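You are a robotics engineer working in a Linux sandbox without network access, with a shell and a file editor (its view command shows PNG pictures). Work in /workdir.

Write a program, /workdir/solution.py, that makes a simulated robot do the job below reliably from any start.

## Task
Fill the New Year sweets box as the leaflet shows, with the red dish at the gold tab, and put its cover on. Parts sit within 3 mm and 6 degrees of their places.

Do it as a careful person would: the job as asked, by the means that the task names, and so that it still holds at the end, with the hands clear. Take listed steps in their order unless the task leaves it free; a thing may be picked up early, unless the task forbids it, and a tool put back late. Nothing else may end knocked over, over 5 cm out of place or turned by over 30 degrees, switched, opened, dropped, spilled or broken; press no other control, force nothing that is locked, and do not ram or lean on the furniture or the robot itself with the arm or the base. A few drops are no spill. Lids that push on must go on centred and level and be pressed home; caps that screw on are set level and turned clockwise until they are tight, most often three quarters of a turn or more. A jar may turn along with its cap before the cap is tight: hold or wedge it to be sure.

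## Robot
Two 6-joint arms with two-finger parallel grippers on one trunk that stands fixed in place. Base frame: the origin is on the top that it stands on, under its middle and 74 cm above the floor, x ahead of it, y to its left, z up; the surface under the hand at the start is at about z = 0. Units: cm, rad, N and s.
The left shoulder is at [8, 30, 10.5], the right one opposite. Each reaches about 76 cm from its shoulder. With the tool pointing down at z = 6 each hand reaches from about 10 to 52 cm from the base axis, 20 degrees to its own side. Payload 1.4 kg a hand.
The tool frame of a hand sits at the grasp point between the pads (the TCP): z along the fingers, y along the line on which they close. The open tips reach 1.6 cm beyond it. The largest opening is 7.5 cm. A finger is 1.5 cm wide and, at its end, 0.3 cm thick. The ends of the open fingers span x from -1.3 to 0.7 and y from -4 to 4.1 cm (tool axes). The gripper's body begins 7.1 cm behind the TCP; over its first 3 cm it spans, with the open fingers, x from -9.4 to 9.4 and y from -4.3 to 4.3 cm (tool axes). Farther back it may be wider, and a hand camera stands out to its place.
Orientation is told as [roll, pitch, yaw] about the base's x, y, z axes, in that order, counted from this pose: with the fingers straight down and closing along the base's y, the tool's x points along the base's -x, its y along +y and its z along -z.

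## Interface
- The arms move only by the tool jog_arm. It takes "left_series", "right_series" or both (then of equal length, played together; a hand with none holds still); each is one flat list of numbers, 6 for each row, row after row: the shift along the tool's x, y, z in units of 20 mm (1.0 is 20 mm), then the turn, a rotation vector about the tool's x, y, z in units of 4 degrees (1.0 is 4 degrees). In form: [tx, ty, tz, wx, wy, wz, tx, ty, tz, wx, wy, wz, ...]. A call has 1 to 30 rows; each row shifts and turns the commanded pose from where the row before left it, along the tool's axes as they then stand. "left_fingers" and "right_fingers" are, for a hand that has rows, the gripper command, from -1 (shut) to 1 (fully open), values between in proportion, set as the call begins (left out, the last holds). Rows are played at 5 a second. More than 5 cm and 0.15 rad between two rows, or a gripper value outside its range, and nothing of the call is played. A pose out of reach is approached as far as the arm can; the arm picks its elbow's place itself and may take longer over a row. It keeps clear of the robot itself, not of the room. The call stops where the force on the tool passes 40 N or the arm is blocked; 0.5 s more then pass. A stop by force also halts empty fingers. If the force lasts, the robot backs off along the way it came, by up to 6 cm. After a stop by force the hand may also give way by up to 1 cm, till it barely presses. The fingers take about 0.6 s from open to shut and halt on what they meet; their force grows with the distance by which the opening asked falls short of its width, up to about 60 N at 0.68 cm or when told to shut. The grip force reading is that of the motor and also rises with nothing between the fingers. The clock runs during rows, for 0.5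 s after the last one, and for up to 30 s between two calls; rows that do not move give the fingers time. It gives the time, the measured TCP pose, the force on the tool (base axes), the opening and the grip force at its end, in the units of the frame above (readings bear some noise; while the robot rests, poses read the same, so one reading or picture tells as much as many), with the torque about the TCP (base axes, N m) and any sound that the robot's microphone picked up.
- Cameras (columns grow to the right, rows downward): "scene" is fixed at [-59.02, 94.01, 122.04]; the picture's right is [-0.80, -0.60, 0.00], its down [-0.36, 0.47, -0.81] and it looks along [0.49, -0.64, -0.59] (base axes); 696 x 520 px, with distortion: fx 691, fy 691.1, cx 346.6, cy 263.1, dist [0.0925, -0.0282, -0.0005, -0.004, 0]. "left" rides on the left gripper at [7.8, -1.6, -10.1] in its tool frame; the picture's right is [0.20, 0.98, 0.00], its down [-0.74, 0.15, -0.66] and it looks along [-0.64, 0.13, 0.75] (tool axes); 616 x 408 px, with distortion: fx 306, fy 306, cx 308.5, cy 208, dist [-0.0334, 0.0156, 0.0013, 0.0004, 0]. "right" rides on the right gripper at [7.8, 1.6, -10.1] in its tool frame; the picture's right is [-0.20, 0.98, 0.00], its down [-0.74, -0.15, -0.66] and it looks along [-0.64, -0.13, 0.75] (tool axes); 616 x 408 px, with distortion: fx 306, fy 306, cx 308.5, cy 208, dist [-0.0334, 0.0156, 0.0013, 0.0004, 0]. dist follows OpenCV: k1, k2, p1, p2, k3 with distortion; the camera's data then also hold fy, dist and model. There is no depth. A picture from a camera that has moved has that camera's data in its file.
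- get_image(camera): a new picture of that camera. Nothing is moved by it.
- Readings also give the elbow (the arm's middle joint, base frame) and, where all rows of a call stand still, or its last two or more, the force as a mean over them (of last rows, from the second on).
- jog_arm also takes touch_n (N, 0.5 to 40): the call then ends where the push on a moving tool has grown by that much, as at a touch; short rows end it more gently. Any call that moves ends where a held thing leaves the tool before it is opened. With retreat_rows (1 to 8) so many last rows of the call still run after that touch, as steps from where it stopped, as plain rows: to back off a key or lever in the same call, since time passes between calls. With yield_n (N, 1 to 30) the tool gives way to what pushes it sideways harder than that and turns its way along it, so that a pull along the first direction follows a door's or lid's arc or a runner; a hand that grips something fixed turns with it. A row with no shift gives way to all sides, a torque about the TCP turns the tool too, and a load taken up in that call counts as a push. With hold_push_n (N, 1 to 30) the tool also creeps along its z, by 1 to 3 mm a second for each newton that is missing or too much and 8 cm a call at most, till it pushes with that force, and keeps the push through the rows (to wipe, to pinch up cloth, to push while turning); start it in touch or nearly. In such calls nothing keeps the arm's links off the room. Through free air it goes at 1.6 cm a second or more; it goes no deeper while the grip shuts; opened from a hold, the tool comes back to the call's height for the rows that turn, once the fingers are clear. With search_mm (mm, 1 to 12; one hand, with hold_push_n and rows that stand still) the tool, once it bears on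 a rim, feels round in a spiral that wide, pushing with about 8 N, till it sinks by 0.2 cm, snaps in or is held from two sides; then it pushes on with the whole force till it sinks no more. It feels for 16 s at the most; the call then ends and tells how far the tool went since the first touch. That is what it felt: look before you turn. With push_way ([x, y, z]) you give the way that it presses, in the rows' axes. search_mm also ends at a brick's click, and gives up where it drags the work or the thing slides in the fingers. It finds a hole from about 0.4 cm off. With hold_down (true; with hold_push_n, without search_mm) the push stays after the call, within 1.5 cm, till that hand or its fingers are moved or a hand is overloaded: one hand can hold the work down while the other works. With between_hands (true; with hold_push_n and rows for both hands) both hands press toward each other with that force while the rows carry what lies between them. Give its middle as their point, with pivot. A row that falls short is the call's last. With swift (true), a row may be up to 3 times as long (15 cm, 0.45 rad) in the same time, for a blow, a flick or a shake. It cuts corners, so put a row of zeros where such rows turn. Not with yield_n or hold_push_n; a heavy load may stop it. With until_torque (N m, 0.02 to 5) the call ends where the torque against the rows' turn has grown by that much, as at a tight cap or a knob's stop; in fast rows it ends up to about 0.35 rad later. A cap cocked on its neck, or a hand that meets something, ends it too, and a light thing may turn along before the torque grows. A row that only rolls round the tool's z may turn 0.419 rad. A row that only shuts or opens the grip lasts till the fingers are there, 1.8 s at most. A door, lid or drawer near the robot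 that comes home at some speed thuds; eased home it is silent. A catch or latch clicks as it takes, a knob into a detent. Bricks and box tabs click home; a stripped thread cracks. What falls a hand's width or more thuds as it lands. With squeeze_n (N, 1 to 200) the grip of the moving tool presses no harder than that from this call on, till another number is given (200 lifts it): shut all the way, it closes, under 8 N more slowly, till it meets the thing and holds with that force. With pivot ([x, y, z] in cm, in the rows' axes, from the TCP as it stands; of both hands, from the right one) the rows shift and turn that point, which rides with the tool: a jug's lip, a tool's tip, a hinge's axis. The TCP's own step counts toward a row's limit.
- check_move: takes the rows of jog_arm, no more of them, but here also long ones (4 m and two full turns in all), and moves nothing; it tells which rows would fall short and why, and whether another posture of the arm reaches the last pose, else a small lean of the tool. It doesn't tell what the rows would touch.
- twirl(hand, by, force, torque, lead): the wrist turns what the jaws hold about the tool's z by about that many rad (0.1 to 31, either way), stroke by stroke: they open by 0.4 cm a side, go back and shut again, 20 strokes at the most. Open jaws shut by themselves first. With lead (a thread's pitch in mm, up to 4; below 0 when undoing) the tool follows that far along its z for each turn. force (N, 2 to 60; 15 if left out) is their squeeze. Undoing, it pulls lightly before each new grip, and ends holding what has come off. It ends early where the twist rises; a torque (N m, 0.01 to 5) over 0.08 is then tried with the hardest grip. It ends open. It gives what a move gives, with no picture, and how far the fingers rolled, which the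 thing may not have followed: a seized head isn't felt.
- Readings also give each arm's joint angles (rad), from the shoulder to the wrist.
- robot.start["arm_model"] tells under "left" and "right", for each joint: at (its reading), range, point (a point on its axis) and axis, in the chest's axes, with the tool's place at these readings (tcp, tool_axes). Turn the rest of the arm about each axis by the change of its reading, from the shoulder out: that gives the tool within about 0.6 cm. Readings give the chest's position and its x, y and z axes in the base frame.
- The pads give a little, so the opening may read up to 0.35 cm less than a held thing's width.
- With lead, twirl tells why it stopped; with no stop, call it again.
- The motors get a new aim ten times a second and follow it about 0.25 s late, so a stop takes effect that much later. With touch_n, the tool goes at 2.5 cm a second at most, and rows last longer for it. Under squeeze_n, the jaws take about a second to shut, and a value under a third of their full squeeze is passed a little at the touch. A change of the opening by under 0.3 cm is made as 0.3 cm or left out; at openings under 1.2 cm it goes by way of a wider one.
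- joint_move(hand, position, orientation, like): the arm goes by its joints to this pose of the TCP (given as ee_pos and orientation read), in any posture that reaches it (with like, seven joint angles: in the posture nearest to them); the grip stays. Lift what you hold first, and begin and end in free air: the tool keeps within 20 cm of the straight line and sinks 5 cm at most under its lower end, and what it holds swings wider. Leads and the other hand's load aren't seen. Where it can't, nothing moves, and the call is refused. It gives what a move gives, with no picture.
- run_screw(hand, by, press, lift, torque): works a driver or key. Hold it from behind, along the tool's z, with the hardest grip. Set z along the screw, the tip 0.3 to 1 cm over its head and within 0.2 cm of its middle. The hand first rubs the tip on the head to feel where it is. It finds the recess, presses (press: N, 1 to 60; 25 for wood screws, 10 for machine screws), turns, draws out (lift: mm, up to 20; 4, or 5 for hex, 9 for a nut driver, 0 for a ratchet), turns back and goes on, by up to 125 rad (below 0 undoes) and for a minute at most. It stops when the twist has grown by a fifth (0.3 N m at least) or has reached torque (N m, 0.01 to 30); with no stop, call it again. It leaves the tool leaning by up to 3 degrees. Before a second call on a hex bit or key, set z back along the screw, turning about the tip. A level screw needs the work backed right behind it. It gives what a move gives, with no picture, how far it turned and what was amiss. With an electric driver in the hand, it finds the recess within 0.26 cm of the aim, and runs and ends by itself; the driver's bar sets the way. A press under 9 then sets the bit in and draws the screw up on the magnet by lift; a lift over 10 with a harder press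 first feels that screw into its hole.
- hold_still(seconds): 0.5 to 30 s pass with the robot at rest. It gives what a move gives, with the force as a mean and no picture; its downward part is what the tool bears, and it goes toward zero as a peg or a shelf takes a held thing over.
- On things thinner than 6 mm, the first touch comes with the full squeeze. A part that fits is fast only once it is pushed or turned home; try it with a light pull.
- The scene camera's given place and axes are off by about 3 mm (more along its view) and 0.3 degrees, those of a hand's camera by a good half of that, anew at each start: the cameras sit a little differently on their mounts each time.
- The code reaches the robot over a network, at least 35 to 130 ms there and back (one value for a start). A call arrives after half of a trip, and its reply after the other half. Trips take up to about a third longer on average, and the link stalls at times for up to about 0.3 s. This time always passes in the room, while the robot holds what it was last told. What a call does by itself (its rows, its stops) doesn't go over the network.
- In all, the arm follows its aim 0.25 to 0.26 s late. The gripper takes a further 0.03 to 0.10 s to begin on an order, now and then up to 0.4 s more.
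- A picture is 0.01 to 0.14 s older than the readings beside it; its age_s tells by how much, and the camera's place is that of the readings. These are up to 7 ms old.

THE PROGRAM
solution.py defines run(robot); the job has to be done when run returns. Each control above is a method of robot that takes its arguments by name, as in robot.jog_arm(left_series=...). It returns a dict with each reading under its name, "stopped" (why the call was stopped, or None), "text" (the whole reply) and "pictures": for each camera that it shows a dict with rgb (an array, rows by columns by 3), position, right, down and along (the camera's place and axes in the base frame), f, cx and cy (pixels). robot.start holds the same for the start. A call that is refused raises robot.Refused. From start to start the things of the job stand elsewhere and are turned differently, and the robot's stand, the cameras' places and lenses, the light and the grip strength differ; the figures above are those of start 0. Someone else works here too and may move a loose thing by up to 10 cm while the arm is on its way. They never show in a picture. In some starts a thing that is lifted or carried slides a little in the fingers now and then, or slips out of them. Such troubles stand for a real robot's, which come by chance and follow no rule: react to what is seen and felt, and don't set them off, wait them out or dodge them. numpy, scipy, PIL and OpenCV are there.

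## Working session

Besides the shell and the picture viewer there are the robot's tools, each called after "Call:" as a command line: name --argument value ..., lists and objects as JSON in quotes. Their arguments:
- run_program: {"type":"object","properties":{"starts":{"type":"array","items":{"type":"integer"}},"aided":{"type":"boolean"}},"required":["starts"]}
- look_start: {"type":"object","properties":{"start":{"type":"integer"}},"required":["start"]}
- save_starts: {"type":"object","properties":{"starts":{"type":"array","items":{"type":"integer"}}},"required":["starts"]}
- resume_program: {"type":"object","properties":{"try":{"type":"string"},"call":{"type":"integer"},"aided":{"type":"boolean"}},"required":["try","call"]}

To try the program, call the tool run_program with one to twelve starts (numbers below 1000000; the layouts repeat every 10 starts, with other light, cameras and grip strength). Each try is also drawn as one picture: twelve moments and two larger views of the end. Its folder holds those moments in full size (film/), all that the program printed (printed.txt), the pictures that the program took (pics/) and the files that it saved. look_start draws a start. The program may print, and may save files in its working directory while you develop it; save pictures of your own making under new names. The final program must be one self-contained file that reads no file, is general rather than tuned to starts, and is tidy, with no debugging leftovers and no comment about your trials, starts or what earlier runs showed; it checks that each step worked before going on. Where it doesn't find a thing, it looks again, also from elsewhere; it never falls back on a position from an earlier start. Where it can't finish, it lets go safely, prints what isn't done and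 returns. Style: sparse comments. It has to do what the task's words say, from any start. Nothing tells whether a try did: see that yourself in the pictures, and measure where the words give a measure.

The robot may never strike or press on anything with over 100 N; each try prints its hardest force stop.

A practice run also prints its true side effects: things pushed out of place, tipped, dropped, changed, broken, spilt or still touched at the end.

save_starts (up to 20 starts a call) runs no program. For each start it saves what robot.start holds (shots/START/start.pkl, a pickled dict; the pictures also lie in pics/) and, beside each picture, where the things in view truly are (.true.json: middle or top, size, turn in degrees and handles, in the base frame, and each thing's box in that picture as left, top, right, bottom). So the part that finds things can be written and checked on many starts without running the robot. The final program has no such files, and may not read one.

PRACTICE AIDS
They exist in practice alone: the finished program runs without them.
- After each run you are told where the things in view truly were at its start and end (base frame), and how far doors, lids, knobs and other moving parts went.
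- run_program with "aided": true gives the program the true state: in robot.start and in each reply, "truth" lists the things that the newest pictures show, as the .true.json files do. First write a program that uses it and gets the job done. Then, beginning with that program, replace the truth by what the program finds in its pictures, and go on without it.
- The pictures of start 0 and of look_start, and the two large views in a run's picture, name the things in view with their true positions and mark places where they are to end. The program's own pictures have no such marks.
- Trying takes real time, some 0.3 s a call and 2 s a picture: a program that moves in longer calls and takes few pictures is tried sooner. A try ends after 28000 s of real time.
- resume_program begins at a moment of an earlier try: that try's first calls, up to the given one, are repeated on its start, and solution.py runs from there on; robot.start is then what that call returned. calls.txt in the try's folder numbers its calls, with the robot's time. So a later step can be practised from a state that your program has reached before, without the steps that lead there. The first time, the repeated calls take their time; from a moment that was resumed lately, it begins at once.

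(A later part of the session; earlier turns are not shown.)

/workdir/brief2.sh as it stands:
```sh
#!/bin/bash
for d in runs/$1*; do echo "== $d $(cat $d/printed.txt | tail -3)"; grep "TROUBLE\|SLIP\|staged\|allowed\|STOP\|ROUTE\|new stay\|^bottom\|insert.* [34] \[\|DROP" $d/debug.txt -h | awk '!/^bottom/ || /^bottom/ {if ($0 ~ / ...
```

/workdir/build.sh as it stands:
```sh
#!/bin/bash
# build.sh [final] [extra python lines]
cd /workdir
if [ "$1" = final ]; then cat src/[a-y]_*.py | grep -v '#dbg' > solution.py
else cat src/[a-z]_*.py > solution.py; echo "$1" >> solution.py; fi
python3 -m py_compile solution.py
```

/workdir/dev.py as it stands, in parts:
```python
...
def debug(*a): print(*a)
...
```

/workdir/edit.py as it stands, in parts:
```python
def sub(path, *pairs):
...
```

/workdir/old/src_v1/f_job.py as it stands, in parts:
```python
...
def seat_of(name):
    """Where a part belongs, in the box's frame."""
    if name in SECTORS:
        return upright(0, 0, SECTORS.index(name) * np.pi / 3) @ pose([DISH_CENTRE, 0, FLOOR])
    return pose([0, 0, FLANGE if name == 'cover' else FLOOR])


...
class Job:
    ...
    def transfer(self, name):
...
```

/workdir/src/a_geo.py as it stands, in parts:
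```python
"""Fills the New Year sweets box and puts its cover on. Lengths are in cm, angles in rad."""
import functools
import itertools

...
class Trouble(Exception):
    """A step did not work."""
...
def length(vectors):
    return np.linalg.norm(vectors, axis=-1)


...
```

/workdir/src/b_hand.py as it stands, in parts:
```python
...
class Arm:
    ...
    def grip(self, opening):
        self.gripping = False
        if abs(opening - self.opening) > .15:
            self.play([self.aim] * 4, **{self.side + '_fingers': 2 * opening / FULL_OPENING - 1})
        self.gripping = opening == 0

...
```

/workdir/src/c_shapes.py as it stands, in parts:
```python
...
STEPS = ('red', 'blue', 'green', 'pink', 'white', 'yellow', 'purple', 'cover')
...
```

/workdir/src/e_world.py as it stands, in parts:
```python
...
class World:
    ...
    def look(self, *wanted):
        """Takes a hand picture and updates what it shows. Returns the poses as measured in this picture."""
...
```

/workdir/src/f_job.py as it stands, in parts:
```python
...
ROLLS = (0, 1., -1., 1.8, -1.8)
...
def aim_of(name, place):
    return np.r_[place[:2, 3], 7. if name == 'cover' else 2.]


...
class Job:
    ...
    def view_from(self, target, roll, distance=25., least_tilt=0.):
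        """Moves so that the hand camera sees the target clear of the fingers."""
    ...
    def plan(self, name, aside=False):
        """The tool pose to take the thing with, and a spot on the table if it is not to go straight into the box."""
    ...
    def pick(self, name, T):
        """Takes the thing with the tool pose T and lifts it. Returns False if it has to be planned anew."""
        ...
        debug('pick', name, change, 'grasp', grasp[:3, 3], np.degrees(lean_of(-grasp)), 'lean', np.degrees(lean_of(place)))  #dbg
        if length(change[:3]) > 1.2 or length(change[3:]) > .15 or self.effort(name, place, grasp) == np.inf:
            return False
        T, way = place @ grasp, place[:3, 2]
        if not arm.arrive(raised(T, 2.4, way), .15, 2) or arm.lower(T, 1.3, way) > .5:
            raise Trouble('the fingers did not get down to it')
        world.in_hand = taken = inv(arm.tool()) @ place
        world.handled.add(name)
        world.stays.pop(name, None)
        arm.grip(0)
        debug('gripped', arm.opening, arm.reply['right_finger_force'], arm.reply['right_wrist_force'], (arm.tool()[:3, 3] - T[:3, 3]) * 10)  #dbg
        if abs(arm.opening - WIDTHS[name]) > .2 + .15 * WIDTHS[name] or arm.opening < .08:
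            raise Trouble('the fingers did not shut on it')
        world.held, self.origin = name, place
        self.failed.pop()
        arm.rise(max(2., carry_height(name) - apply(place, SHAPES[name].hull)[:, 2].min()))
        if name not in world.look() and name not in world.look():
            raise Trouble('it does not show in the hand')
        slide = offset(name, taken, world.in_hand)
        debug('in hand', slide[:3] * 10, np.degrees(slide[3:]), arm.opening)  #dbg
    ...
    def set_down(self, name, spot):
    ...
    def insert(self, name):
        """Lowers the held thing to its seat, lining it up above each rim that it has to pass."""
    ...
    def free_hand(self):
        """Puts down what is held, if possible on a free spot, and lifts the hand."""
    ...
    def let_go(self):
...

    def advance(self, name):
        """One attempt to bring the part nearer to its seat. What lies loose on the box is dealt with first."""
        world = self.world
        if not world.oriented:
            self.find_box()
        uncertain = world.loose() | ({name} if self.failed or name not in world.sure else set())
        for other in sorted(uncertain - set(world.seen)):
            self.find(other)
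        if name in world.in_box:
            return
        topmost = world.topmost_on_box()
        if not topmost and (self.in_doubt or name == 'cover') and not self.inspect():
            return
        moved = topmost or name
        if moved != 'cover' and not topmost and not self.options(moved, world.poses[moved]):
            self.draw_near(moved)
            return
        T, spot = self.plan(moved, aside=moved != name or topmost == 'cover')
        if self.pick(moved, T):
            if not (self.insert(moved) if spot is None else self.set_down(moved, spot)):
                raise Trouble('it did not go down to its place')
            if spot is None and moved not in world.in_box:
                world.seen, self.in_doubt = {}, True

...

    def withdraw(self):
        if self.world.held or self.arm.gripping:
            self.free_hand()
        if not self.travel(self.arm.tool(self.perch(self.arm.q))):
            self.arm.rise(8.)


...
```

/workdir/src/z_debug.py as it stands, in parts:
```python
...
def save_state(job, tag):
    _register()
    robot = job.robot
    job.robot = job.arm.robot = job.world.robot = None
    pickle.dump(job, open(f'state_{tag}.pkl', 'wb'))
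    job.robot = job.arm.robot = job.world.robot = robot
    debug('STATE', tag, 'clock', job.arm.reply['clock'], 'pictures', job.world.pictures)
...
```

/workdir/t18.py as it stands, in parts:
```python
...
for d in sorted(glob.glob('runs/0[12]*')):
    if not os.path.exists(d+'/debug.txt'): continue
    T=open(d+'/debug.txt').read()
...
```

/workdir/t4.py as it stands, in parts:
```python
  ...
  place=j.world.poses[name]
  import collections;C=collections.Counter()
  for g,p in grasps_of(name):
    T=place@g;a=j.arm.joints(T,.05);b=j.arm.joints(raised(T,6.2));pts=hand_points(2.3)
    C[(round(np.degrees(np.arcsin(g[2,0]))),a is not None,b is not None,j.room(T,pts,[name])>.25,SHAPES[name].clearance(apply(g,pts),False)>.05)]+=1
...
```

View /tmp/a.png

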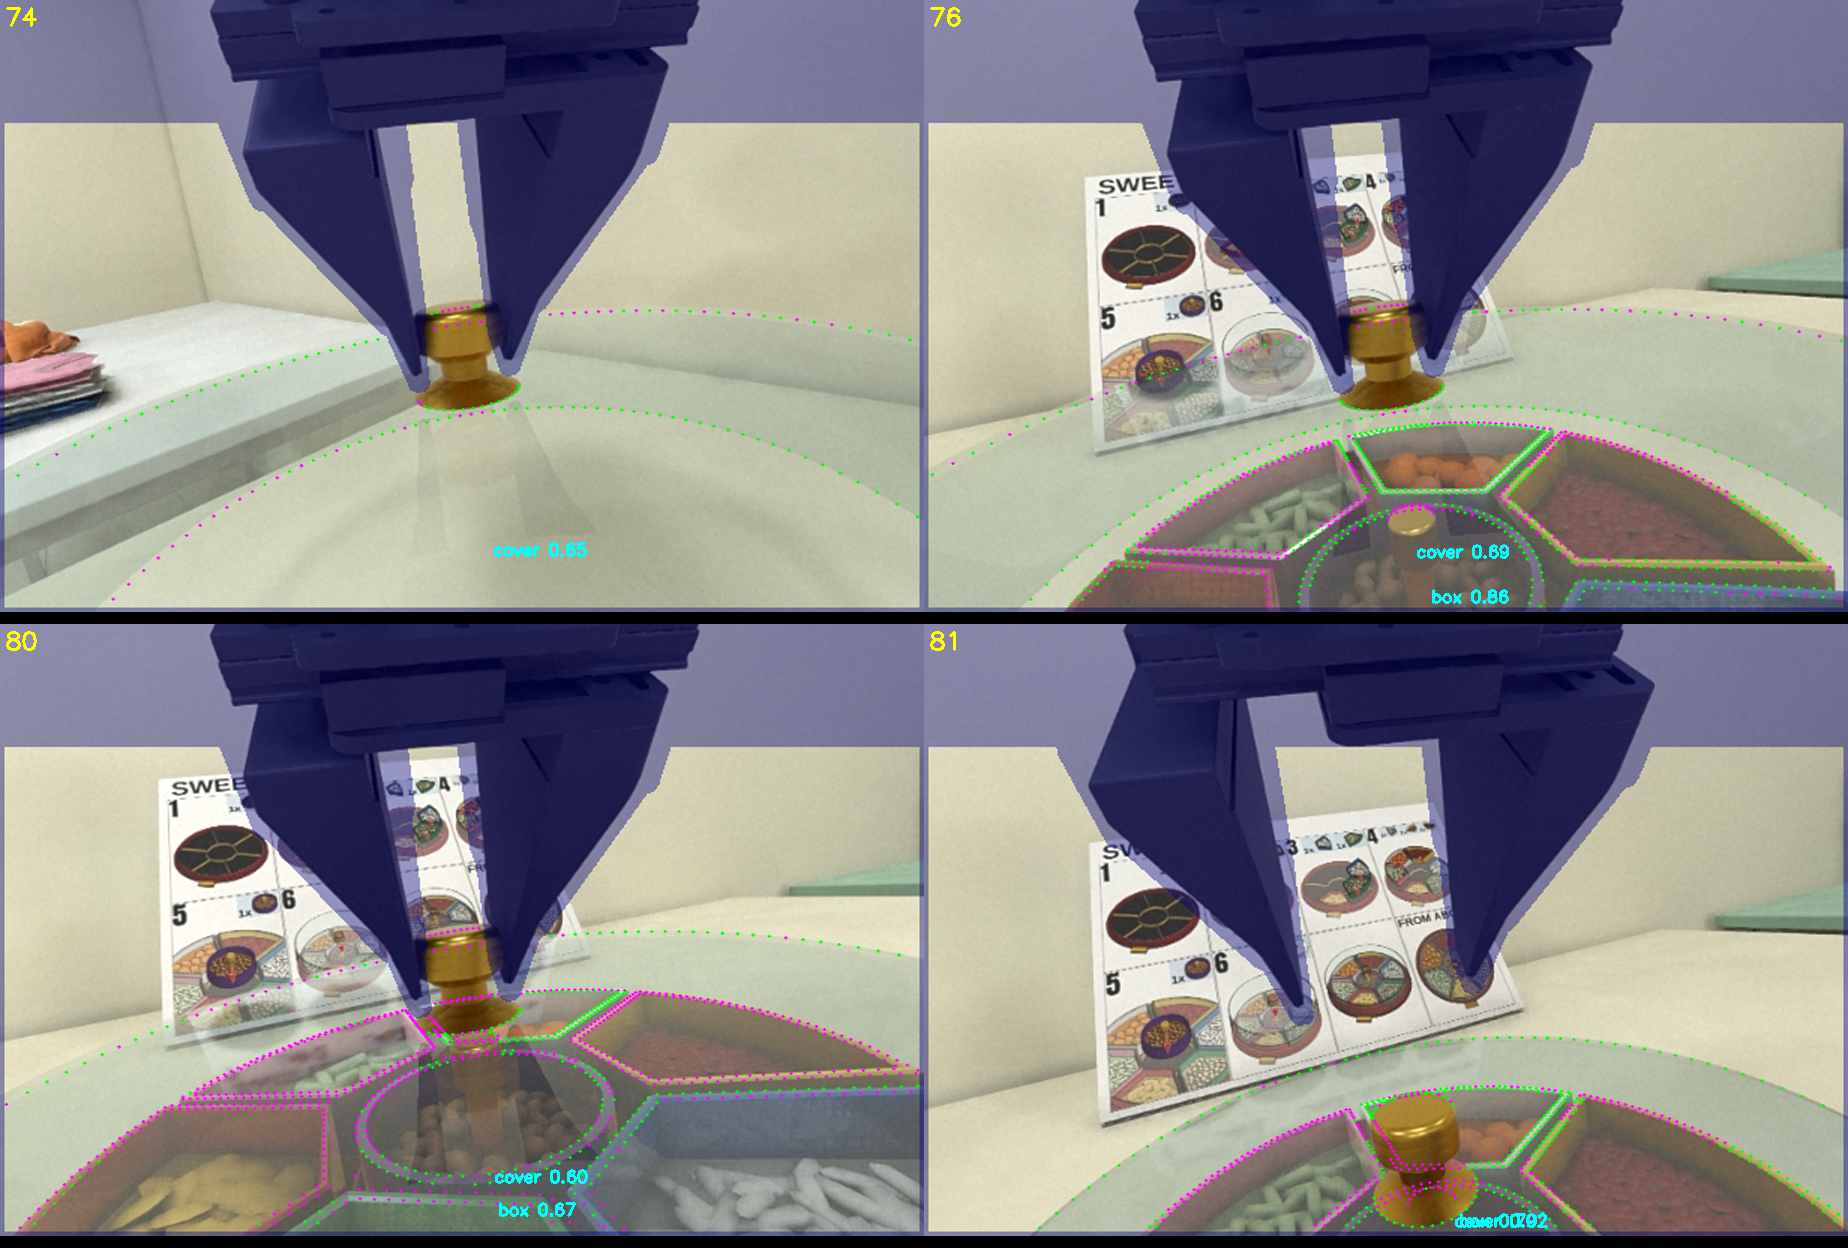

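```bash
cd /workdir; for f in runs/0{19,20,22,23,24}_*/debug.txt; do awk -v f=$f '/^LOOK/{t=$4} /^STATE/{st=$2} /SLIP|DROP/{sl[$2]=1} /new stay/ && $4>2.5 {print f, "t",t,"state",st,$3,$4}' $f; done | sed 's/runs\///; s/\/debug.txt//' | head -70
```

```text
019_start29 t 318.2 state purple purple 6.28
019_start31 t 179.8 state green pink 5.7
019_start33 t 406.0 state cover cover 7.97
019_start34 t 259.0 state yellow yellow 7.23
019_start37 t 67.6 state red red 5.98
019_start38 t 262.1 state white white 6.05
020_start39 t 161.1 state green green 8.88
020_start40 t 160.9 state green green 9.92
020_start45 t 377.4 state purple purple 7.05
020_start47 t 60.0 state red red 6.62
020_start52 t 48.7 state red red 7.98
022_start50 t 68.2 state red red 6.09
022_start53 t 350.6 state yellow yellow 6.67
022_start59 t 356.3 state cover cover 9.75
023_start60 t 109.5 state blue blue 6.13
023_start63 t 314.5 state yellow yellow 6.64
023_start65 t 25.5 state  box 4.99
023_start65 t 29.4 state  box 3.78
```

```bash
cd /workdir; python3 - <<'E'
from edit import sub
sub('f_job.py',
("""        world.stays.pop(name, None)
        arm.grip(0)
""","""        world.stays.pop(name, None)
        world.in_box.pop(name, None)
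        arm.grip(0)
"""),
(("        T, spot = self.plan(moved, aside=moved != name or topmost == 'cover')","    def withdraw(self):"),
'''        self.transfer(moved, aside=moved != name or topmost == 'cover')

    def centre_cover(self, tolerance):
        """Looks at the seated cover from above. Returns whether it is centred; if not, it is set anew."""
        world, misses = self.world, []
        for roll in ROLLS:
            if len(misses) < 2 and self.view_from(aim_of('cover', world.poses['cover']), roll, 27.):
                seen = world.look('box', 'cover')
                if 'box' in seen and 'cover' in seen:
                    misses.append((seen['cover'] - seen['box'] @ seat_of('cover'))[:2, 3])
        debug('COVER', *np.array(misses) * 10)  #dbg
        if not misses or 'cover' not in world.in_box:
            raise Trouble('the cover does not show on the box')
        if length(np.mean(misses, 0)) < tolerance:
            return True
        self.transfer('cover')
        return False

    def assemble(self):
        world, attempts = self.world, collections.Counter()
        while True:
            name = next((name for name in STEPS if name not in world.in_box), None)
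            attempts[name] += 1
            if attempts[name] == 1:
                self.failed = []
                save_state(self, name)  #dbg
            if attempts[name] > 14:
                raise Trouble(f'the {name} part would not go in' if name else 'the cover may be off centre')
            try:
                if name:
                    self.advance(name)
                elif self.centre_cover(.14 + .03 * attempts[name]):
                    return
            except Trouble as trouble:
                debug('SLIPPED' if isinstance(trouble, Slipped) else 'TROUBLE', name, trouble)  #dbg
                if isinstance(trouble, Slipped):
                    self.let_go()
                else:
                    self.free_hand()
                world.seen, self.in_doubt = {}, True

'''),
('''    def advance(self, name):
''','''    def transfer(self, name, aside=False):
        """Moves the part to its seat, or to a spot on the table on the way there."""
        T, spot = self.plan(name, aside)
        if self.pick(name, T):
            if not (self.insert(name) if spot is None else self.set_down(name, spot)):
                raise Trouble('it did not go down to its place')
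            if spot is None and name not in self.world.in_box:
                self.world.seen, self.in_doubt = {}, True

    def advance(self, name):
'''))
sub('a_geo.py',("import functools\n","import collections\nimport functools\n"))
E
cat edit.py; sed -n '/def transfer/,$p' src/f_job.py
```

```text
def sub(path, *pairs):
    path='/workdir/src/'+path
    s=open(path).read()
    for a,b in pairs:
        if isinstance(a,tuple):
            assert s.count(a[0])==1,(path,a[0],s.count(a[0]))
            i=s.index(a[0]);j=s.index(a[1],i) if a[1] else len(s)
            s=s[:i]+b+s[j:]
        else:
            assert s.count(a)==1,(path,a,s.count(a))
            s=s.replace(a,b)
    open(path,'w').write(s)
    def transfer(self, name, aside=False):
        """Moves the part to its seat, or to a spot on the table on the way there."""
        T, spot = self.plan(name, aside)
        if self.pick(name, T):
            if not (self.insert(name) if spot is None else self.set_down(name, spot)):
                raise Trouble('it did not go down to its place')
            if spot is None and name not in self.world.in_box:
                self.world.seen, self.in_doubt = {}, True

    def advance(self, name):
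        """One attempt to bring the part nearer to its seat. What lies loose on the box is dealt with first."""
        world = self.world
        if not world.oriented:
            self.find_box()
        uncertain = world.loose() | ({name} if self.failed or name not in world.sure else set())
        for other in sorted(uncertain - set(world.seen)):
            self.find(other)
        if name in world.in_box:
            return
        topmost = world.topmost_on_box()
        if not topmost and (self.in_doubt or name == 'cover') and not self.inspect():
            return
        moved = topmost or name
        if moved != 'cover' and not topmost and not self.options(moved, world.poses[moved]):
            self.draw_near(moved)
            return
        self.transfer(moved, aside=moved != name or topmost == 'cover')

    def centre_cover(self, tolerance):
        """Looks at the seated cover from above. Returns whether it is centred; if not, it is set anew."""
        world, misses = self.world, []
        for roll in ROLLS:
            if len(misses) < 2 and self.view_from(aim_of('cover', world.poses['cover']), roll, 27.):
                seen = world.look('box', 'cover')
                if 'box' in seen and 'cover' in seen:
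                    misses.append((seen['cover'] - seen['box'] @ seat_of('cover'))[:2, 3])
        debug('COVER', *np.array(misses) * 10)  #dbg
        if not misses or 'cover' not in world.in_box:
            raise Trouble('the cover does not show on the box')
        if length(np.mean(misses, 0)) < tolerance:
            return True
        self.transfer('cover')
        return False

    def assemble(self):
        world, attempts = self.world, collections.Counter()
        while True:
            name = next((name for name in STEPS if name not in world.in_box), None)
            attempts[name] += 1
            if attempts[name] == 1:
                self.failed = []
                save_state(self, name)  #dbg
            if attempts[name] > 14:
                raise Trouble(f'the {name} part would not go in' if name else 'the cover may be off centre')
            try:
                if name:
                    self.advance(name)
                elif self.centre_cover(.14 + .03 * attempts[name]):
                    return
            except Trouble as trouble:
                debug('SLIPPED' if isinstance(trouble, Slipped) else 'TROUBLE', name, trouble)  #dbg
                if isinstance(trouble, Slipped):
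                    self.let_go()
                else:
                    self.free_hand()
                world.seen, self.in_doubt = {}, True

    def withdraw(self):
        if self.world.held or self.arm.gripping:
            self.free_hand()
        if not self.travel(self.arm.tool(self.perch(self.arm.q))):
            self.arm.rise(8.)


def run(robot):
    job = Job(robot)
    try:
        job.survey()
        debug('cal', np.degrees(job.arm.offsets), job.arm.shift, job.world.mount_error[:3], np.degrees(job.world.mount_error[3:]))  #dbg
        for n, T in job.world.poses.items(): debug(n, T[:2, 3], np.degrees(yaw_of(T)))  #dbg
        job.assemble()
    except (Trouble, robot.Refused) as trouble:
        print(f'Stopped: {trouble}. Not in place:', ', '.join(name for name in STEPS if name not in job.world.in_box))
    job.withdraw()
```

```bash
cd /workdir; ./build.sh "_cc = Job.centre_cover
Job.centre_cover = lambda self, t: _cc(self, 0 if t < .18 else t)"; tail -3 solution.py
```

```text
    return job
_cc = Job.centre_cover
Job.centre_cover = lambda self, t: _cc(self, 0 if t < .18 else t)
```

Call:
run_program --starts '[78,79,80,81,82,83,84,86]'

```text
start 78: the program ran to its end; ended at 594 s after 521 calls; force stops 0; side effects: none; picture: runs/025_start78/film.png
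truly, at the start (base frame, cm): lacquer sweets box middle [26.1, -22.7, 1.5], turned 179.0 degrees; ginger dish middle [28.9, -63.1, 1.6], turned -75.0 degrees; lotus seed dish middle [48.7, -45.9, 1.6], turned 72.0 degrees; coconut dish middle [15.6, -48.3, 1.6], turned -98.0 degrees; melon seed dish middle [44.2, -65.6, 1.6], turned 77.0 degrees; kumquat dish middle [11.2, -67.9, 1.6], turned 42.0 degrees; winter melon dish middle [30.7, -45.6, 1.6], turned -68.0 degrees; peanut dish middle [49.5, -14.1, 2.5], turned -92.0 degrees; sweets box cover middle [41.9, 15.9, 4.2], turned -117.0 degrees; leaflet middle [65.7, -26.3, 13.3], turned -90.0 degrees
truly, at the end (base frame, cm): lacquer sweets box middle [26.1, -22.7, 1.5], turned 179.0 degrees; ginger dish middle [26.1, -15.4, 2.6], turned -1.0 degrees; lotus seed dish middle [19.0, -19.5, 2.6], turned 59.0 degrees; coconut dish middle [18.8, -27.8, 2.6], turned 119.0 degrees; melon seed dish middle [25.9, -32.0, 2.6], turned 180.0 degrees; kumquat dish middle [33.1, -28.1, 2.6], turned -121.0 degrees; winter melon dish middle [33.2, -19.6, 2.6], turned -61.0 degrees; peanut dish middle [25.9, -23.7, 3.5], turned -94.0 degrees; sweets box cover middle [26.0, -23.7, 5.2], turned -149.0 degrees; leaflet middle [65.7, -26.3, 13.3], turned -90.0 degrees; folded pink t-shirt middle [25.3, 90.7, 5.2], turned -90.0 degrees; folded white t-shirt middle [26.0, 90.7, 3.1], turned -89.0 degrees; folded blue t-shirt middle [24.7, 91.3, 1.0], turned -91.0 degrees

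start 79: the program ran to its end; ended at 435 s after 345 calls; force stops 0; side effects: none; picture: runs/025_start79/film.png
truly, at the start (base frame, cm): lacquer sweets box middle [27.5, -21.4, 1.5], turned -89.0 degrees; ginger dish middle [30.6, -63.4, 1.6], turned -85.0 degrees; lotus seed dish middle [46.8, -45.7, 1.6], turned 81.0 degrees; coconut dish middle [17.7, -43.2, 1.6], turned 30.0 degrees; melon seed dish middle [44.5, -60.6, 1.6], turned -176.0 degrees; kumquat dish middle [12.8, -64.8, 1.6], turned -23.0 degrees; winter melon dish middle [33.4, -46.3, 1.6], turned -89.0 degrees; peanut dish middle [49.1, -15.3, 2.5], turned -83.0 degrees; sweets box cover middle [36.7, 12.7, 4.2], turned -175.0 degrees
truly, at the end (base frame, cm): lacquer sweets box middle [27.5, -21.4, 1.5], turned -89.0 degrees; ginger dish middle [20.1, -21.6, 2.6], turned 91.0 degrees; lotus seed dish middle [24.3, -28.7, 2.6], turned 151.0 degrees; coconut dish middle [32.6, -28.5, 2.6], turned -149.0 degrees; melon seed dish middle [36.8, -21.3, 2.6], turned -88.0 degrees; kumquat dish middle [32.4, -14.3, 2.6], turned -29.0 degrees; winter melon dish middle [24.2, -14.4, 2.6], turned 31.0 degrees; peanut dish middle [28.4, -21.5, 3.5], turned -80.0 degrees; sweets box cover middle [28.4, -21.6, 5.2], turned 148.0 degrees; leaflet middle [66.0, -19.7, 13.3], turned -90.0 degrees; folded pink t-shirt middle [25.3, 90.7, 5.2], turned -90.0 degrees; folded white t-shirt middle [26.0, 90.7, 3.1], turned -89.0 degrees; folded blue t-shirt middle [24.7, 91.3, 1.0], turned -91.0 degrees

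start 80: the program ran to its end; ended at 530 s after 423 calls; force stops 0; side effects: none; picture: runs/025_start80/film.png
truly, at the start (base frame, cm): lacquer sweets box middle [29.0, -21.0, 1.5], turned -87.0 degrees; ginger dish middle [29.8, -64.0, 1.6], turned -102.0 degrees; lotus seed dish middle [47.0, -45.7, 1.6], turned 178.0 degrees; coconut dish middle [17.7, -42.3, 1.6], turned -175.0 degrees; melon seed dish middle [46.6, -62.1, 1.6], turned 4.0 degrees; kumquat dish middle [4.6, -59.8, 1.6], turned -125.0 degrees; winter melon dish middle [33.2, -43.4, 1.6], turned -106.0 degrees; peanut dish middle [50.0, -9.0, 2.5], turned -89.0 degrees; sweets box cover middle [28.5, 11.9, 4.2], turned -177.0 degrees
truly, at the end (base frame, cm): lacquer sweets box middle [29.0, -21.0, 1.5], turned -87.0 degrees; ginger dish middle [21.6, -21.4, 2.6], turned 92.0 degrees; lotus seed dish middle [26.2, -28.4, 2.6], turned 153.0 degrees; coconut dish middle [34.3, -28.1, 2.6], turned -148.0 degrees; melon seed dish middle [38.1, -20.7, 2.6], turned -87.0 degrees; kumquat dish middle [33.7, -13.7, 2.6], turned -27.0 degrees; winter melon dish middle [25.4, -14.1, 2.6], turned 33.0 degrees; peanut dish middle [29.8, -21.0, 3.5], turned -97.0 degrees; sweets box cover middle [29.9, -21.1, 5.2], turned 144.0 degrees; leaflet middle [65.2, -28.0, 13.3], turned -90.0 degrees; folded pink t-shirt middle [25.3, 90.7, 5.2], turned -90.0 degrees; folded white t-shirt middle [26.0, 90.7, 3.1], turned -89.0 degrees; folded blue t-shirt middle [24.7, 91.3, 1.0], turned -91.0 degrees

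start 81: the program ran to its end; ended at 505 s after 397 calls; force stops 0; side effects: none; picture: runs/025_start81/film.png
truly, at the start (base frame, cm): lacquer sweets box middle [26.9, -24.2, 1.5], turned -92.0 degrees; ginger dish middle [30.6, -61.7, 1.6], turned -86.0 degrees; lotus seed dish middle [45.1, -50.0, 1.6], turned -109.0 degrees; coconut dish middle [20.7, -46.0, 1.6], turned -95.0 degrees; melon seed dish middle [48.2, -69.8, 1.6], turned 66.0 degrees; kumquat dish middle [14.1, -59.9, 1.6], turned 5.0 degrees; winter melon dish middle [31.1, -45.8, 1.6], turned -91.0 degrees; peanut dish middle [48.8, -4.1, 2.5], turned -74.0 degrees; sweets box cover middle [42.0, 17.3, 4.2], turned -6.0 degrees
truly, at the end (base frame, cm): lacquer sweets box middle [26.9, -24.2, 1.5], turned -92.0 degrees; ginger dish middle [19.5, -24.1, 2.6], turned 89.0 degrees; lotus seed dish middle [23.5, -31.4, 2.6], turned 149.0 degrees; coconut dish middle [31.8, -31.6, 2.6], turned -151.0 degrees; melon seed dish middle [36.1, -24.3, 2.6], turned -91.0 degrees; kumquat dish middle [32.2, -17.1, 2.6], turned -32.0 degrees; winter melon dish middle [23.8, -17.0, 2.6], turned 29.0 degrees; peanut dish middle [27.7, -24.3, 3.5], turned -89.0 degrees; sweets box cover middle [27.8, -24.3, 5.2], turned -50.0 degrees; leaflet middle [65.9, -26.4, 13.3], turned -92.0 degrees; folded pink t-shirt middle [25.3, 90.7, 5.2], turned -90.0 degrees; folded white t-shirt middle [26.0, 90.7, 3.1], turned -89.0 degrees; folded blue t-shirt middle [24.7, 91.3, 1.0], turned -91.0 degrees

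start 82: the program ran to its end; ended at 510 s after 393 calls; force stops 0; side effects: none; picture: runs/025_start82/film.png
truly, at the start (base frame, cm): lacquer sweets box middle [26.2, -24.2, 1.5], turned -90.0 degrees; ginger dish middle [28.9, -62.8, 1.6], turned 76.0 degrees; lotus seed dish middle [51.2, -55.6, 1.6], turned -16.0 degrees; coconut dish middle [7.1, -50.7, 1.6], turned -115.0 degrees; melon seed dish middle [55.6, -70.9, 1.6], turned -70.0 degrees; kumquat dish middle [7.1, -65.7, 1.6], turned -98.0 degrees; winter melon dish middle [35.3, -45.7, 1.6], turned -80.0 degrees; peanut dish middle [48.9, -14.8, 2.5], turned -88.0 degrees; sweets box cover middle [35.3, 10.8, 4.2], turned 175.0 degrees
truly, at the end (base frame, cm): lacquer sweets box middle [26.2, -24.2, 1.5], turned -90.0 degrees; ginger dish middle [18.9, -24.3, 2.6], turned 90.0 degrees; lotus seed dish middle [23.1, -31.6, 2.6], turned 151.0 degrees; coconut dish middle [31.3, -31.4, 2.6], turned -150.0 degrees; melon seed dish middle [35.5, -24.2, 2.6], turned -89.0 degrees; kumquat dish middle [31.4, -17.0, 2.6], turned -30.0 degrees; winter melon dish middle [23.0, -17.1, 2.6], turned 30.0 degrees; peanut dish middle [27.2, -24.2, 3.5], turned -86.0 degrees; sweets box cover middle [27.2, -24.2, 5.2], turned 134.0 degrees; leaflet middle [65.9, -25.0, 13.3], turned -90.0 degrees; folded pink t-shirt middle [25.3, 90.7, 5.2], turned -90.0 degrees; folded white t-shirt middle [26.0, 90.7, 3.1], turned -89.0 degrees; folded blue t-shirt middle [24.7, 91.3, 1.0], turned -91.0 degrees

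start 83: the program ran to its end; ended at 491 s after 367 calls; force stops 0; side effects: none; picture: runs/025_start83/film.png
truly, at the start (base frame, cm): lacquer sweets box middle [29.1, -21.5, 1.5], turned -88.0 degrees; ginger dish middle [31.1, -72.0, 1.6], turned 84.0 degrees; lotus seed dish middle [45.9, -47.5, 1.6], turned -104.0 degrees; coconut dish middle [10.6, -46.8, 1.6], turned 34.0 degrees; melon seed dish middle [60.5, -60.1, 1.6], turned 11.0 degrees; kumquat dish middle [8.1, -65.8, 1.6], turned 144.0 degrees; winter melon dish middle [31.4, -52.1, 1.6], turned -83.0 degrees; peanut dish middle [49.9, -10.9, 2.5], turned -87.0 degrees; sweets box cover middle [36.0, 12.7, 4.2], turned 72.0 degrees; leaflet middle [65.7, -26.6, 13.3], turned -90.0 degrees
truly, at the end (base frame, cm): lacquer sweets box middle [29.1, -21.5, 1.5], turned -88.0 degrees; ginger dish middle [21.8, -21.9, 2.6], turned 92.0 degrees; lotus seed dish middle [26.2, -28.9, 2.6], turned 153.0 degrees; coconut dish middle [34.3, -28.4, 2.6], turned -148.0 degrees; melon seed dish middle [38.2, -21.1, 2.6], turned -87.0 degrees; kumquat dish middle [33.9, -14.2, 2.6], turned -28.0 degrees; winter melon dish middle [25.6, -14.5, 2.6], turned 32.0 degrees; peanut dish middle [30.0, -21.4, 3.5], turned -89.0 degrees; sweets box cover middle [30.0, -21.5, 5.2], turned 36.0 degrees; leaflet middle [65.7, -26.6, 13.3], turned -90.0 degrees; folded pink t-shirt middle [25.3, 90.7, 5.2], turned -90.0 degrees; folded white t-shirt middle [26.0, 90.7, 3.1], turned -89.0 degrees; folded blue t-shirt middle [24.7, 91.3, 1.0], turned -91.0 degrees

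start 84: the program ran to its end; ended at 434 s after 348 calls; force stops 0; side effects: none; picture: runs/025_start84/film.png
truly, at the start (base frame, cm): lacquer sweets box middle [29.7, -23.9, 1.5], turned -178.0 degrees; ginger dish middle [30.3, -64.0, 1.6], turned -89.0 degrees; lotus seed dish middle [46.0, -49.6, 1.6], turned -109.0 degrees; coconut dish middle [17.8, -52.4, 1.6], turned 11.0 degrees; melon seed dish middle [50.6, -64.3, 1.6], turned -156.0 degrees; kumquat dish middle [14.7, -64.8, 1.6], turned -152.0 degrees; winter melon dish middle [34.5, -50.7, 1.6], turned -88.0 degrees; peanut dish middle [50.3, -14.0, 2.5], turned -86.0 degrees; sweets box cover middle [39.3, 10.4, 4.2], turned -71.0 degrees
truly, at the end (base frame, cm): lacquer sweets box middle [29.7, -23.9, 1.5], turned -178.0 degrees; ginger dish middle [29.4, -16.6, 2.6], turned 2.0 degrees; lotus seed dish middle [22.3, -21.0, 2.6], turned 62.0 degrees; coconut dish middle [22.6, -29.2, 2.6], turned 122.0 degrees; melon seed dish middle [30.0, -33.2, 2.6], turned -178.0 degrees; kumquat dish middle [37.0, -28.8, 2.6], turned -118.0 degrees; winter melon dish middle [36.7, -20.4, 2.6], turned -58.0 degrees; peanut dish middle [29.7, -24.9, 3.5], turned -93.0 degrees; sweets box cover middle [29.7, -24.9, 5.2], turned -112.0 degrees; leaflet middle [66.2, -28.8, 13.3], turned -90.0 degrees; folded pink t-shirt middle [25.3, 90.7, 5.2], turned -90.0 degrees; folded white t-shirt middle [26.0, 90.7, 3.1], turned -89.0 degrees; folded blue t-shirt middle [24.7, 91.3, 1.0], turned -91.0 degrees

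start 86: the program ran to its end; ended at 530 s after 406 calls; force stops 0; side effects: none; picture: runs/025_start86/film.png
truly, at the start (base frame, cm): lacquer sweets box middle [27.9, -20.6, 1.5], turned -84.0 degrees; ginger dish middle [26.9, -67.1, 1.6], turned 134.0 degrees; lotus seed dish middle [44.9, -49.2, 1.6], turned 70.0 degrees; coconut dish middle [10.6, -47.2, 1.6], turned 38.0 degrees; melon seed dish middle [57.7, -63.8, 1.6], turned -33.0 degrees; kumquat dish middle [6.2, -61.8, 1.6], turned -177.0 degrees; winter melon dish middle [31.8, -52.0, 1.6], turned -89.0 degrees; peanut dish middle [49.5, -12.2, 2.5], turned -82.0 degrees; sweets box cover middle [38.4, 16.2, 4.2], turned 102.0 degrees
truly, at the end (base frame, cm): lacquer sweets box middle [27.9, -20.6, 1.5], turned -84.0 degrees; ginger dish middle [20.5, -21.4, 2.6], turned 97.0 degrees; lotus seed dish middle [25.4, -28.0, 2.6], turned 156.0 degrees; coconut dish middle [33.7, -27.2, 2.6], turned -144.0 degrees; melon seed dish middle [36.9, -19.5, 2.6], turned -83.0 degrees; kumquat dish middle [31.9, -12.8, 2.6], turned -24.0 degrees; winter melon dish middle [23.8, -13.7, 2.6], turned 36.0 degrees; peanut dish middle [28.7, -20.5, 3.5], turned -89.0 degrees; sweets box cover middle [28.7, -20.6, 5.2], turned 77.0 degrees; leaflet middle [65.9, -23.3, 13.3], turned -91.0 degrees; folded pink t-shirt middle [25.3, 90.7, 5.2], turned -90.0 degrees; folded white t-shirt middle [26.0, 90.7, 3.1], turned -89.0 degrees; folded blue t-shirt middle [24.7, 91.3, 1.0], turned -91.0 degrees
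```

```bash
cd /workdir; ./brief2.sh 025; for d in runs/025*; do echo $d; grep "^COVER" $d/debug.txt; done; sed -n '/STATE None/,$p' runs/025_start78/debug.txt | grep -v "arrive\|sought\|follow\|lower" | cut -c1-170 | head -70
```

```text
== runs/025_start78 
TROUBLE white it is not in sight
  new stay white 8.58
  staged 6.23
STOP None [('right hand out of reach, approached as far as the arm can', "row 2 (row 2: the arm would meet the robot's body; short by 0.3 cm and 0.0 rad)")] [ 26.05 -24.59  10.36] 2.51
bottom [ 7.33 -1.31 12.43] [-0.28  2.04  0.  ]
STOP None [('right hand out of reach, approached as far as the arm can', "row 3 (row 3: the arm would meet the robot's body; short by 0.7 cm and 0.017 rad)")] [ 25.72 -24.68  11.96] 2.51
STOP None [('right hand out of reach, approached as far as the arm can', "row 1 (row 1: the arm would meet the robot's body; short by 0.5 cm and 0.035 rad)")] [ 25.73 -24.67  11.94] 2.51
STOP None [('right hand out of reach, approached as far as the arm can', "row 1 (row 1: the arm would meet the robot's body; short by 0.4 cm and 0.0 rad)")] [ 25.88 -24.53  11.87] 2.51
bottom [ 5.23  0.79 29.43] [-0.27 -0.71 -0.  ]
STOP None [('right hand out of reach, approached as far as the arm can', "row 3 (row 3: the arm would meet the robot's body; short by 0.5 cm and 0.017 rad)")] [ 25.85 -24.47  11.91] 2.51
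STOP None [('right hand out of reach, approached as far as the arm can', "row 3 (row 3: the arm would meet the robot's body; short by 0.6 cm and 0.017 rad)")] [ 25.86 -24.51  12.05] 2.51
STOP None [('right hand out of reach, approached as far as the arm can', "row 1 (row 1: the arm would meet the robot's body; short by 0.3 cm and 0.017 rad)")] [ 25.86 -24.52  12.05] 2.51
STOP None [('right hand out of reach, approached as far as the arm can', "row 1 (row 1: the arm would meet the robot's body; short by 0.5 cm and 0.017 rad)")] [ 25.87 -24.52  12.04] 2.51
insert 3.5 3 [ 6.58  1.7  30.86] [-0.33 -1.22  0.  ] 2.51
STOP None [('right hand out of reach, approached as far as the arm can', "row 1 (row 1: the arm would meet the robot's body; short by 0.3 cm and 0.017 rad)")] [ 25.87 -24.52  12.04] 2.51
insert 3.5 4 [ 6.37  1.65 30.97] [-0.3  -1.31  0.  ] 2.51
STOP None [('right hand out of reach, approached as far as the arm can', "row 1 (row 1: the arm would meet the robot's body; short by 0.4 cm and 0.0 rad)")] [ 25.87 -24.53  12.04] 2.51
bottom [ 6.47  1.75 30.92] [-0.29 -1.26 -0.  ]
STOP None [('right hand out of reach, approached as far as the arm can', "row 1 (row 1: the arm would meet the robot's body; short by 0.3 cm and 0.0 rad)")] [ 25.85 -24.48  12.03] 2.51
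STOP None [('right hand out of reach, approached as far as the arm can', "row 1 (row 1: the arm would meet the robot's body; short by 0.4 cm and 0.017 rad)")] [ 25.86 -24.48  12.03] 2.51
STOP None [('right hand out of reach, approached as far as the arm can', "row 3 (row 3: the arm would meet the robot's body; short by 0.6 cm and 0.017 rad)")] [ 25.86 -24.48  12.03] 2.51
STOP None [('right hand out of reach, approached as far as the arm can', "row 3 (row 3: the arm would meet the robot's body; short by 0.6 cm and 0.017 rad)")] [ 25.86 -24.48  12.03] 2.51
insert 3.5 3 [ 6.37  1.43 30.92] [-0.41 -1.19 -0.  ] 2.51
STOP None [('right hand out of reach, approached as far as the arm can', "row 3 (row 3: the arm would meet the robot's body; short by 0.5 cm and 0.017 rad)")] [ 25.86 -24.49  12.03] 2.51
insert 3.5 4 [ 5.48  1.37 31.16] [-0.38 -1.18 -0.  ] 2.51
STOP None [('right hand out of reach, approached as far as the arm can', "row 1 (row 1: the arm would meet the robot's body; short by 0.6 cm and 0.0 rad)")] [ 25.87 -24.49  12.02] 2.51
bottom [ 5.83  1.36 31.05] [-0.39 -1.2   0.  ]
STOP None [('right hand out of reach, approached as far as the arm can', "row 1 (row 1: the arm would meet the robot's body; short by 0.7 cm and 0.017 rad)")] [ 25.85 -24.57  12.07] 2.51
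STOP None [('right hand out of reach, approached as far as the arm can', "row 1 (row 1: the arm would meet the robot's body; short by 0.4 cm and 0.017 rad)")] [ 25.86 -24.6   12.07] 2.51
STOP None [('right hand out of reach, approached as far as the arm can', "row 1 (row 1: the arm would meet the robot's body; short by 0.5 cm and 0.017 rad)")] [ 25.87 -24.6   12.07] 2.51
STOP None [('right hand out of reach, approached as far as the arm can', "row 1 (row 1: the arm would meet the robot's body; short by 0.5 cm and 0.017 rad)")] [ 25.86 -24.61  12.07] 2.51
insert 3.5 3 [ 5.87  1.53 31.6 ] [-0.13 -1.2  -0.  ] 2.51
STOP None [('right hand out of reach, approached as far as the arm can', "row 1 (row 1: the arm would meet the robot's body; short by 0.5 cm and 0.017 rad)")] [ 25.86 -24.61  12.08] 2.51
insert 3.5 4 [ 5.9   1.41 31.55] [-0.22 -1.09  0.  ] 2.51
STOP None [('right hand out of reach, approached as far as the arm can', "row 1 (row 1: the arm would meet the robot's body; short by 0.5 cm and 0.0 rad)")] [ 25.86 -24.61  12.08] 2.51
bottom [ 6.15  1.39 31.52] [-0.22 -1.12 -0.  ]
STOP None [('right hand out of reach, approached as far as the arm can', "row 1 (row 1: the arm would meet the robot's body; short by 0.7 cm and 0.017 rad)")] [ 25.69 -24.68  12.4 ] 2.51
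STOP None [('right hand out of reach, approached as far as the arm can', "row 1 (row 1: the arm would meet the robot's body; short by 0.6 cm and 0.0 rad)")] [ 25.69 -24.68  12.4 ] 2.51
STOP None [('right hand out of reach, approached as far as the arm can', "row 1 (row 1: the arm would meet the robot's body; short by 0.7 cm and 0.017 rad)")] [ 25.69 -24.68  12.4 ] 2.51
STOP None [('right hand out of reach, approached as far as the arm can', "row 1 (row 1: the arm would meet the robot's body; short by 0.7 cm and 0.017 rad)")] [ 25.69 -24.68  12.39] 2.51
insert 3.5 3 [ 4.91  2.12 34.2 ] [ 0.38 -0.67 -0.  ] 2.51
STOP None [('right hand out of reach, approached as far as the arm can', "row 1 (row 1: the arm would meet the robot's body; short by 0.7 cm and 0.0 rad)")] [ 25.69 -24.68  12.39] 2.51
insert 3.5 4 [ 3.39  2.07 34.65] [ 0.45 -0.69 -0.  ] 2.51
STOP None [('right hand out of reach, approached as far as the arm can', "row 1 (row 1: the arm would meet the robot's body; short by 0.5 cm and 0.0 rad)")] [ 25.69 -24.68  12.4 ] 2.51
bottom [ 3.06  2.12 34.74] [ 0.45 -0.66 -0.  ]
TROUBLE cover it did not go down to its place
== runs/025_start79 
== runs/025_start80 
STOP stopped in row 9 (right hand): the held thing left the tool; the commanded pose is now the measured one [] [ 20.11 -40.94  10.57] 0.0
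SLIPPED blue it has slipped out of the fingers
  new stay blue 5.72
STOP stopped in row 6 (right hand): the held thing left the tool; the commanded pose is now the measured one [] [ 17.33 -43.15   8.42] 0.0
SLIPPED blue it has slipped out of the fingers
  staged 5.58
== runs/025_start81 
  staged 7.01
STOP stopped in row 7 (right hand): the held thing left the tool; the commanded pose is now the measured one [] [ 49.62 -65.56   8.92] 0.0
SLIPPED yellow it has slipped out of the fingers
  staged 6.89
insert 2.65 3 [ 0.09 -0.76 16.63] [-0.09  0.29  0.  ] 1.5
== runs/025_start82 
  staged 5.73
  staged 7.79
TROUBLE yellow the fingers did not get down to it
  staged 8.86
== runs/025_start83 
  staged 7.72
== runs/025_start84 
  staged 5.95
== runs/025_start86 
TROUBLE white it does not show in the hand
  staged 6.53
runs/025_start78
COVER [-0.88 -0.55] [-0.09 -0.6 ]
COVER [-0.09 -0.71] [0.92 0.38]
runs/025_start79
COVER [ 1.13 -0.81] [ 1.22 -1.4 ]
COVER [-0.23 -0.86] [0.26 0.4 ]
runs/025_start80
COVER [0.65 0.33] [0.28 1.08]
COVER [ 0.5  -0.53] [0.18 0.22]
runs/025_start81
COVER [ 3.21 -0.15] [2.85 0.63]
COVER [ 1.06 -0.52] [0.93 0.29]
runs/025_start82
COVER [-0.51 -0.7 ] [-0.16 -0.97]
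COVER [-0.15  0.57] [0.15 0.35]
runs/025_start83
COVER [ 0.99 -0.53] [0.65 0.26]
COVER [ 1.14 -0.21] [ 0.05 -0.69]
runs/025_start84
COVER [ 0.92 -0.26] [0.23 0.12]
COVER [ 1.07 -0.58] [-0.33 -1.2 ]
runs/025_start86
COVER [ 1.38 -0.84] [0.66 0.1 ]
COVER [ 1.18 -0.69] [0.57 0.18]
STATE None clock 549.2 pictures 131
  as seated cover 0.84/71 0.93/78
seated? cover [-0.56  0.87 -0.46] [0.34 0.09 0.  ]
LOOK 133 t 551.3 tcp [ 26.08 -24.99  17.53] box:0.84/436 cover:0.84/71
  as seated cover 0.82/75 0.93/85
seated? cover [-0.6   0.09 -0.31] [0.06 0.17 0.  ]
LOOK 134 t 554.2 tcp [ 23.83 -26.67  17.77] box:0.73/538 cover:0.82/75
COVER [-0.88 -0.55] [-0.09 -0.6 ]
plan cover 10 direct 1.85
  as seated cover 0.96/89 0.98/90
seated? cover [-0.45  0.77 -0.74] [ 0.28  0.02 -0.  ]
LOOK 135 t 557.5 tcp [ 25.01 -25.    14.19] box:0.76/408 cover:0.96/89
pick cover [ 0.04  0.12 -0.06  0.01  0.    0.  ] grasp [-0.14  0.38  8.11] 20.0 lean 0.41
gripped 2.52 56.0 [-0.1, 0.6, 0.0] [-1.4  -0.69 -1.42]
LOOK 136 t 568.4 tcp [ 24.18 -25.41  17.78] cover:0.85/96 box:0.81/425
in hand [ 0.19 -0.97 -0.71] [-0.1   0.09  0.  ] 2.52
LOOK 137 t 569.7 tcp [ 24.17 -25.41  17.79] cover:0.86/97 box:0.81/427
LOOK 138 t 574.2 tcp [ 24.75 -25.12  12.99] cover:0.90/101 box:0.79/477
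insert 4.8 0 [ 0.06  0.25 38.35] [0.06 0.26 0.  ] 2.52
LOOK 139 t 576.8 tcp [ 24.71 -25.3   11.56] cover:0.80/78 box:0.78/490
insert 3.5 0 [-1.44  0.73 23.95] [0.31 0.03 0.  ] 2.52
LOOK 140 t 578.4 tcp [ 24.7  -25.24  11.59] cover:0.80/83 box:0.78/484
insert 3.5 1 [-0.68  0.31 24.33] [-0.12 -0.11  0.  ] 2.52
LOOK 141 t 583.5 tcp [ 24.77 -25.16   9.14] cover:0.94/65 box:0.77/479
bottom [-0.35 -0.82 -0.04] [-0.27 -0.16 -0.  ]
  as seated cover 0.99/93 0.99/94
seated? cover [-0.74  0.08 -0.69] [0.14 0.01 0.  ]
LOOK 142 t 587.5 tcp [ 24.89 -25.18  14.28] box:0.77/412 cover:0.99/93
  as seated cover 0.86/72 0.94/79
seated? cover [-0.71  0.08 -0.34] [ 0.27 -0.    0.  ]
LOOK 143 t 589.4 tcp [ 26.13 -24.93  17.53] box:0.84/438 cover:0.86/72
  as seated cover 0.80/74 0.93/85
seated? cover [ 0.39 -0.92 -2.31] [ 0.04 -0.07  0.  ]
LOOK 144 t 592.3 tcp [ 23.74 -26.64  17.8 ] box:0.76/562 cover:0.93/85
COVER [-0.09 -0.71] [0.92 0.38]
```

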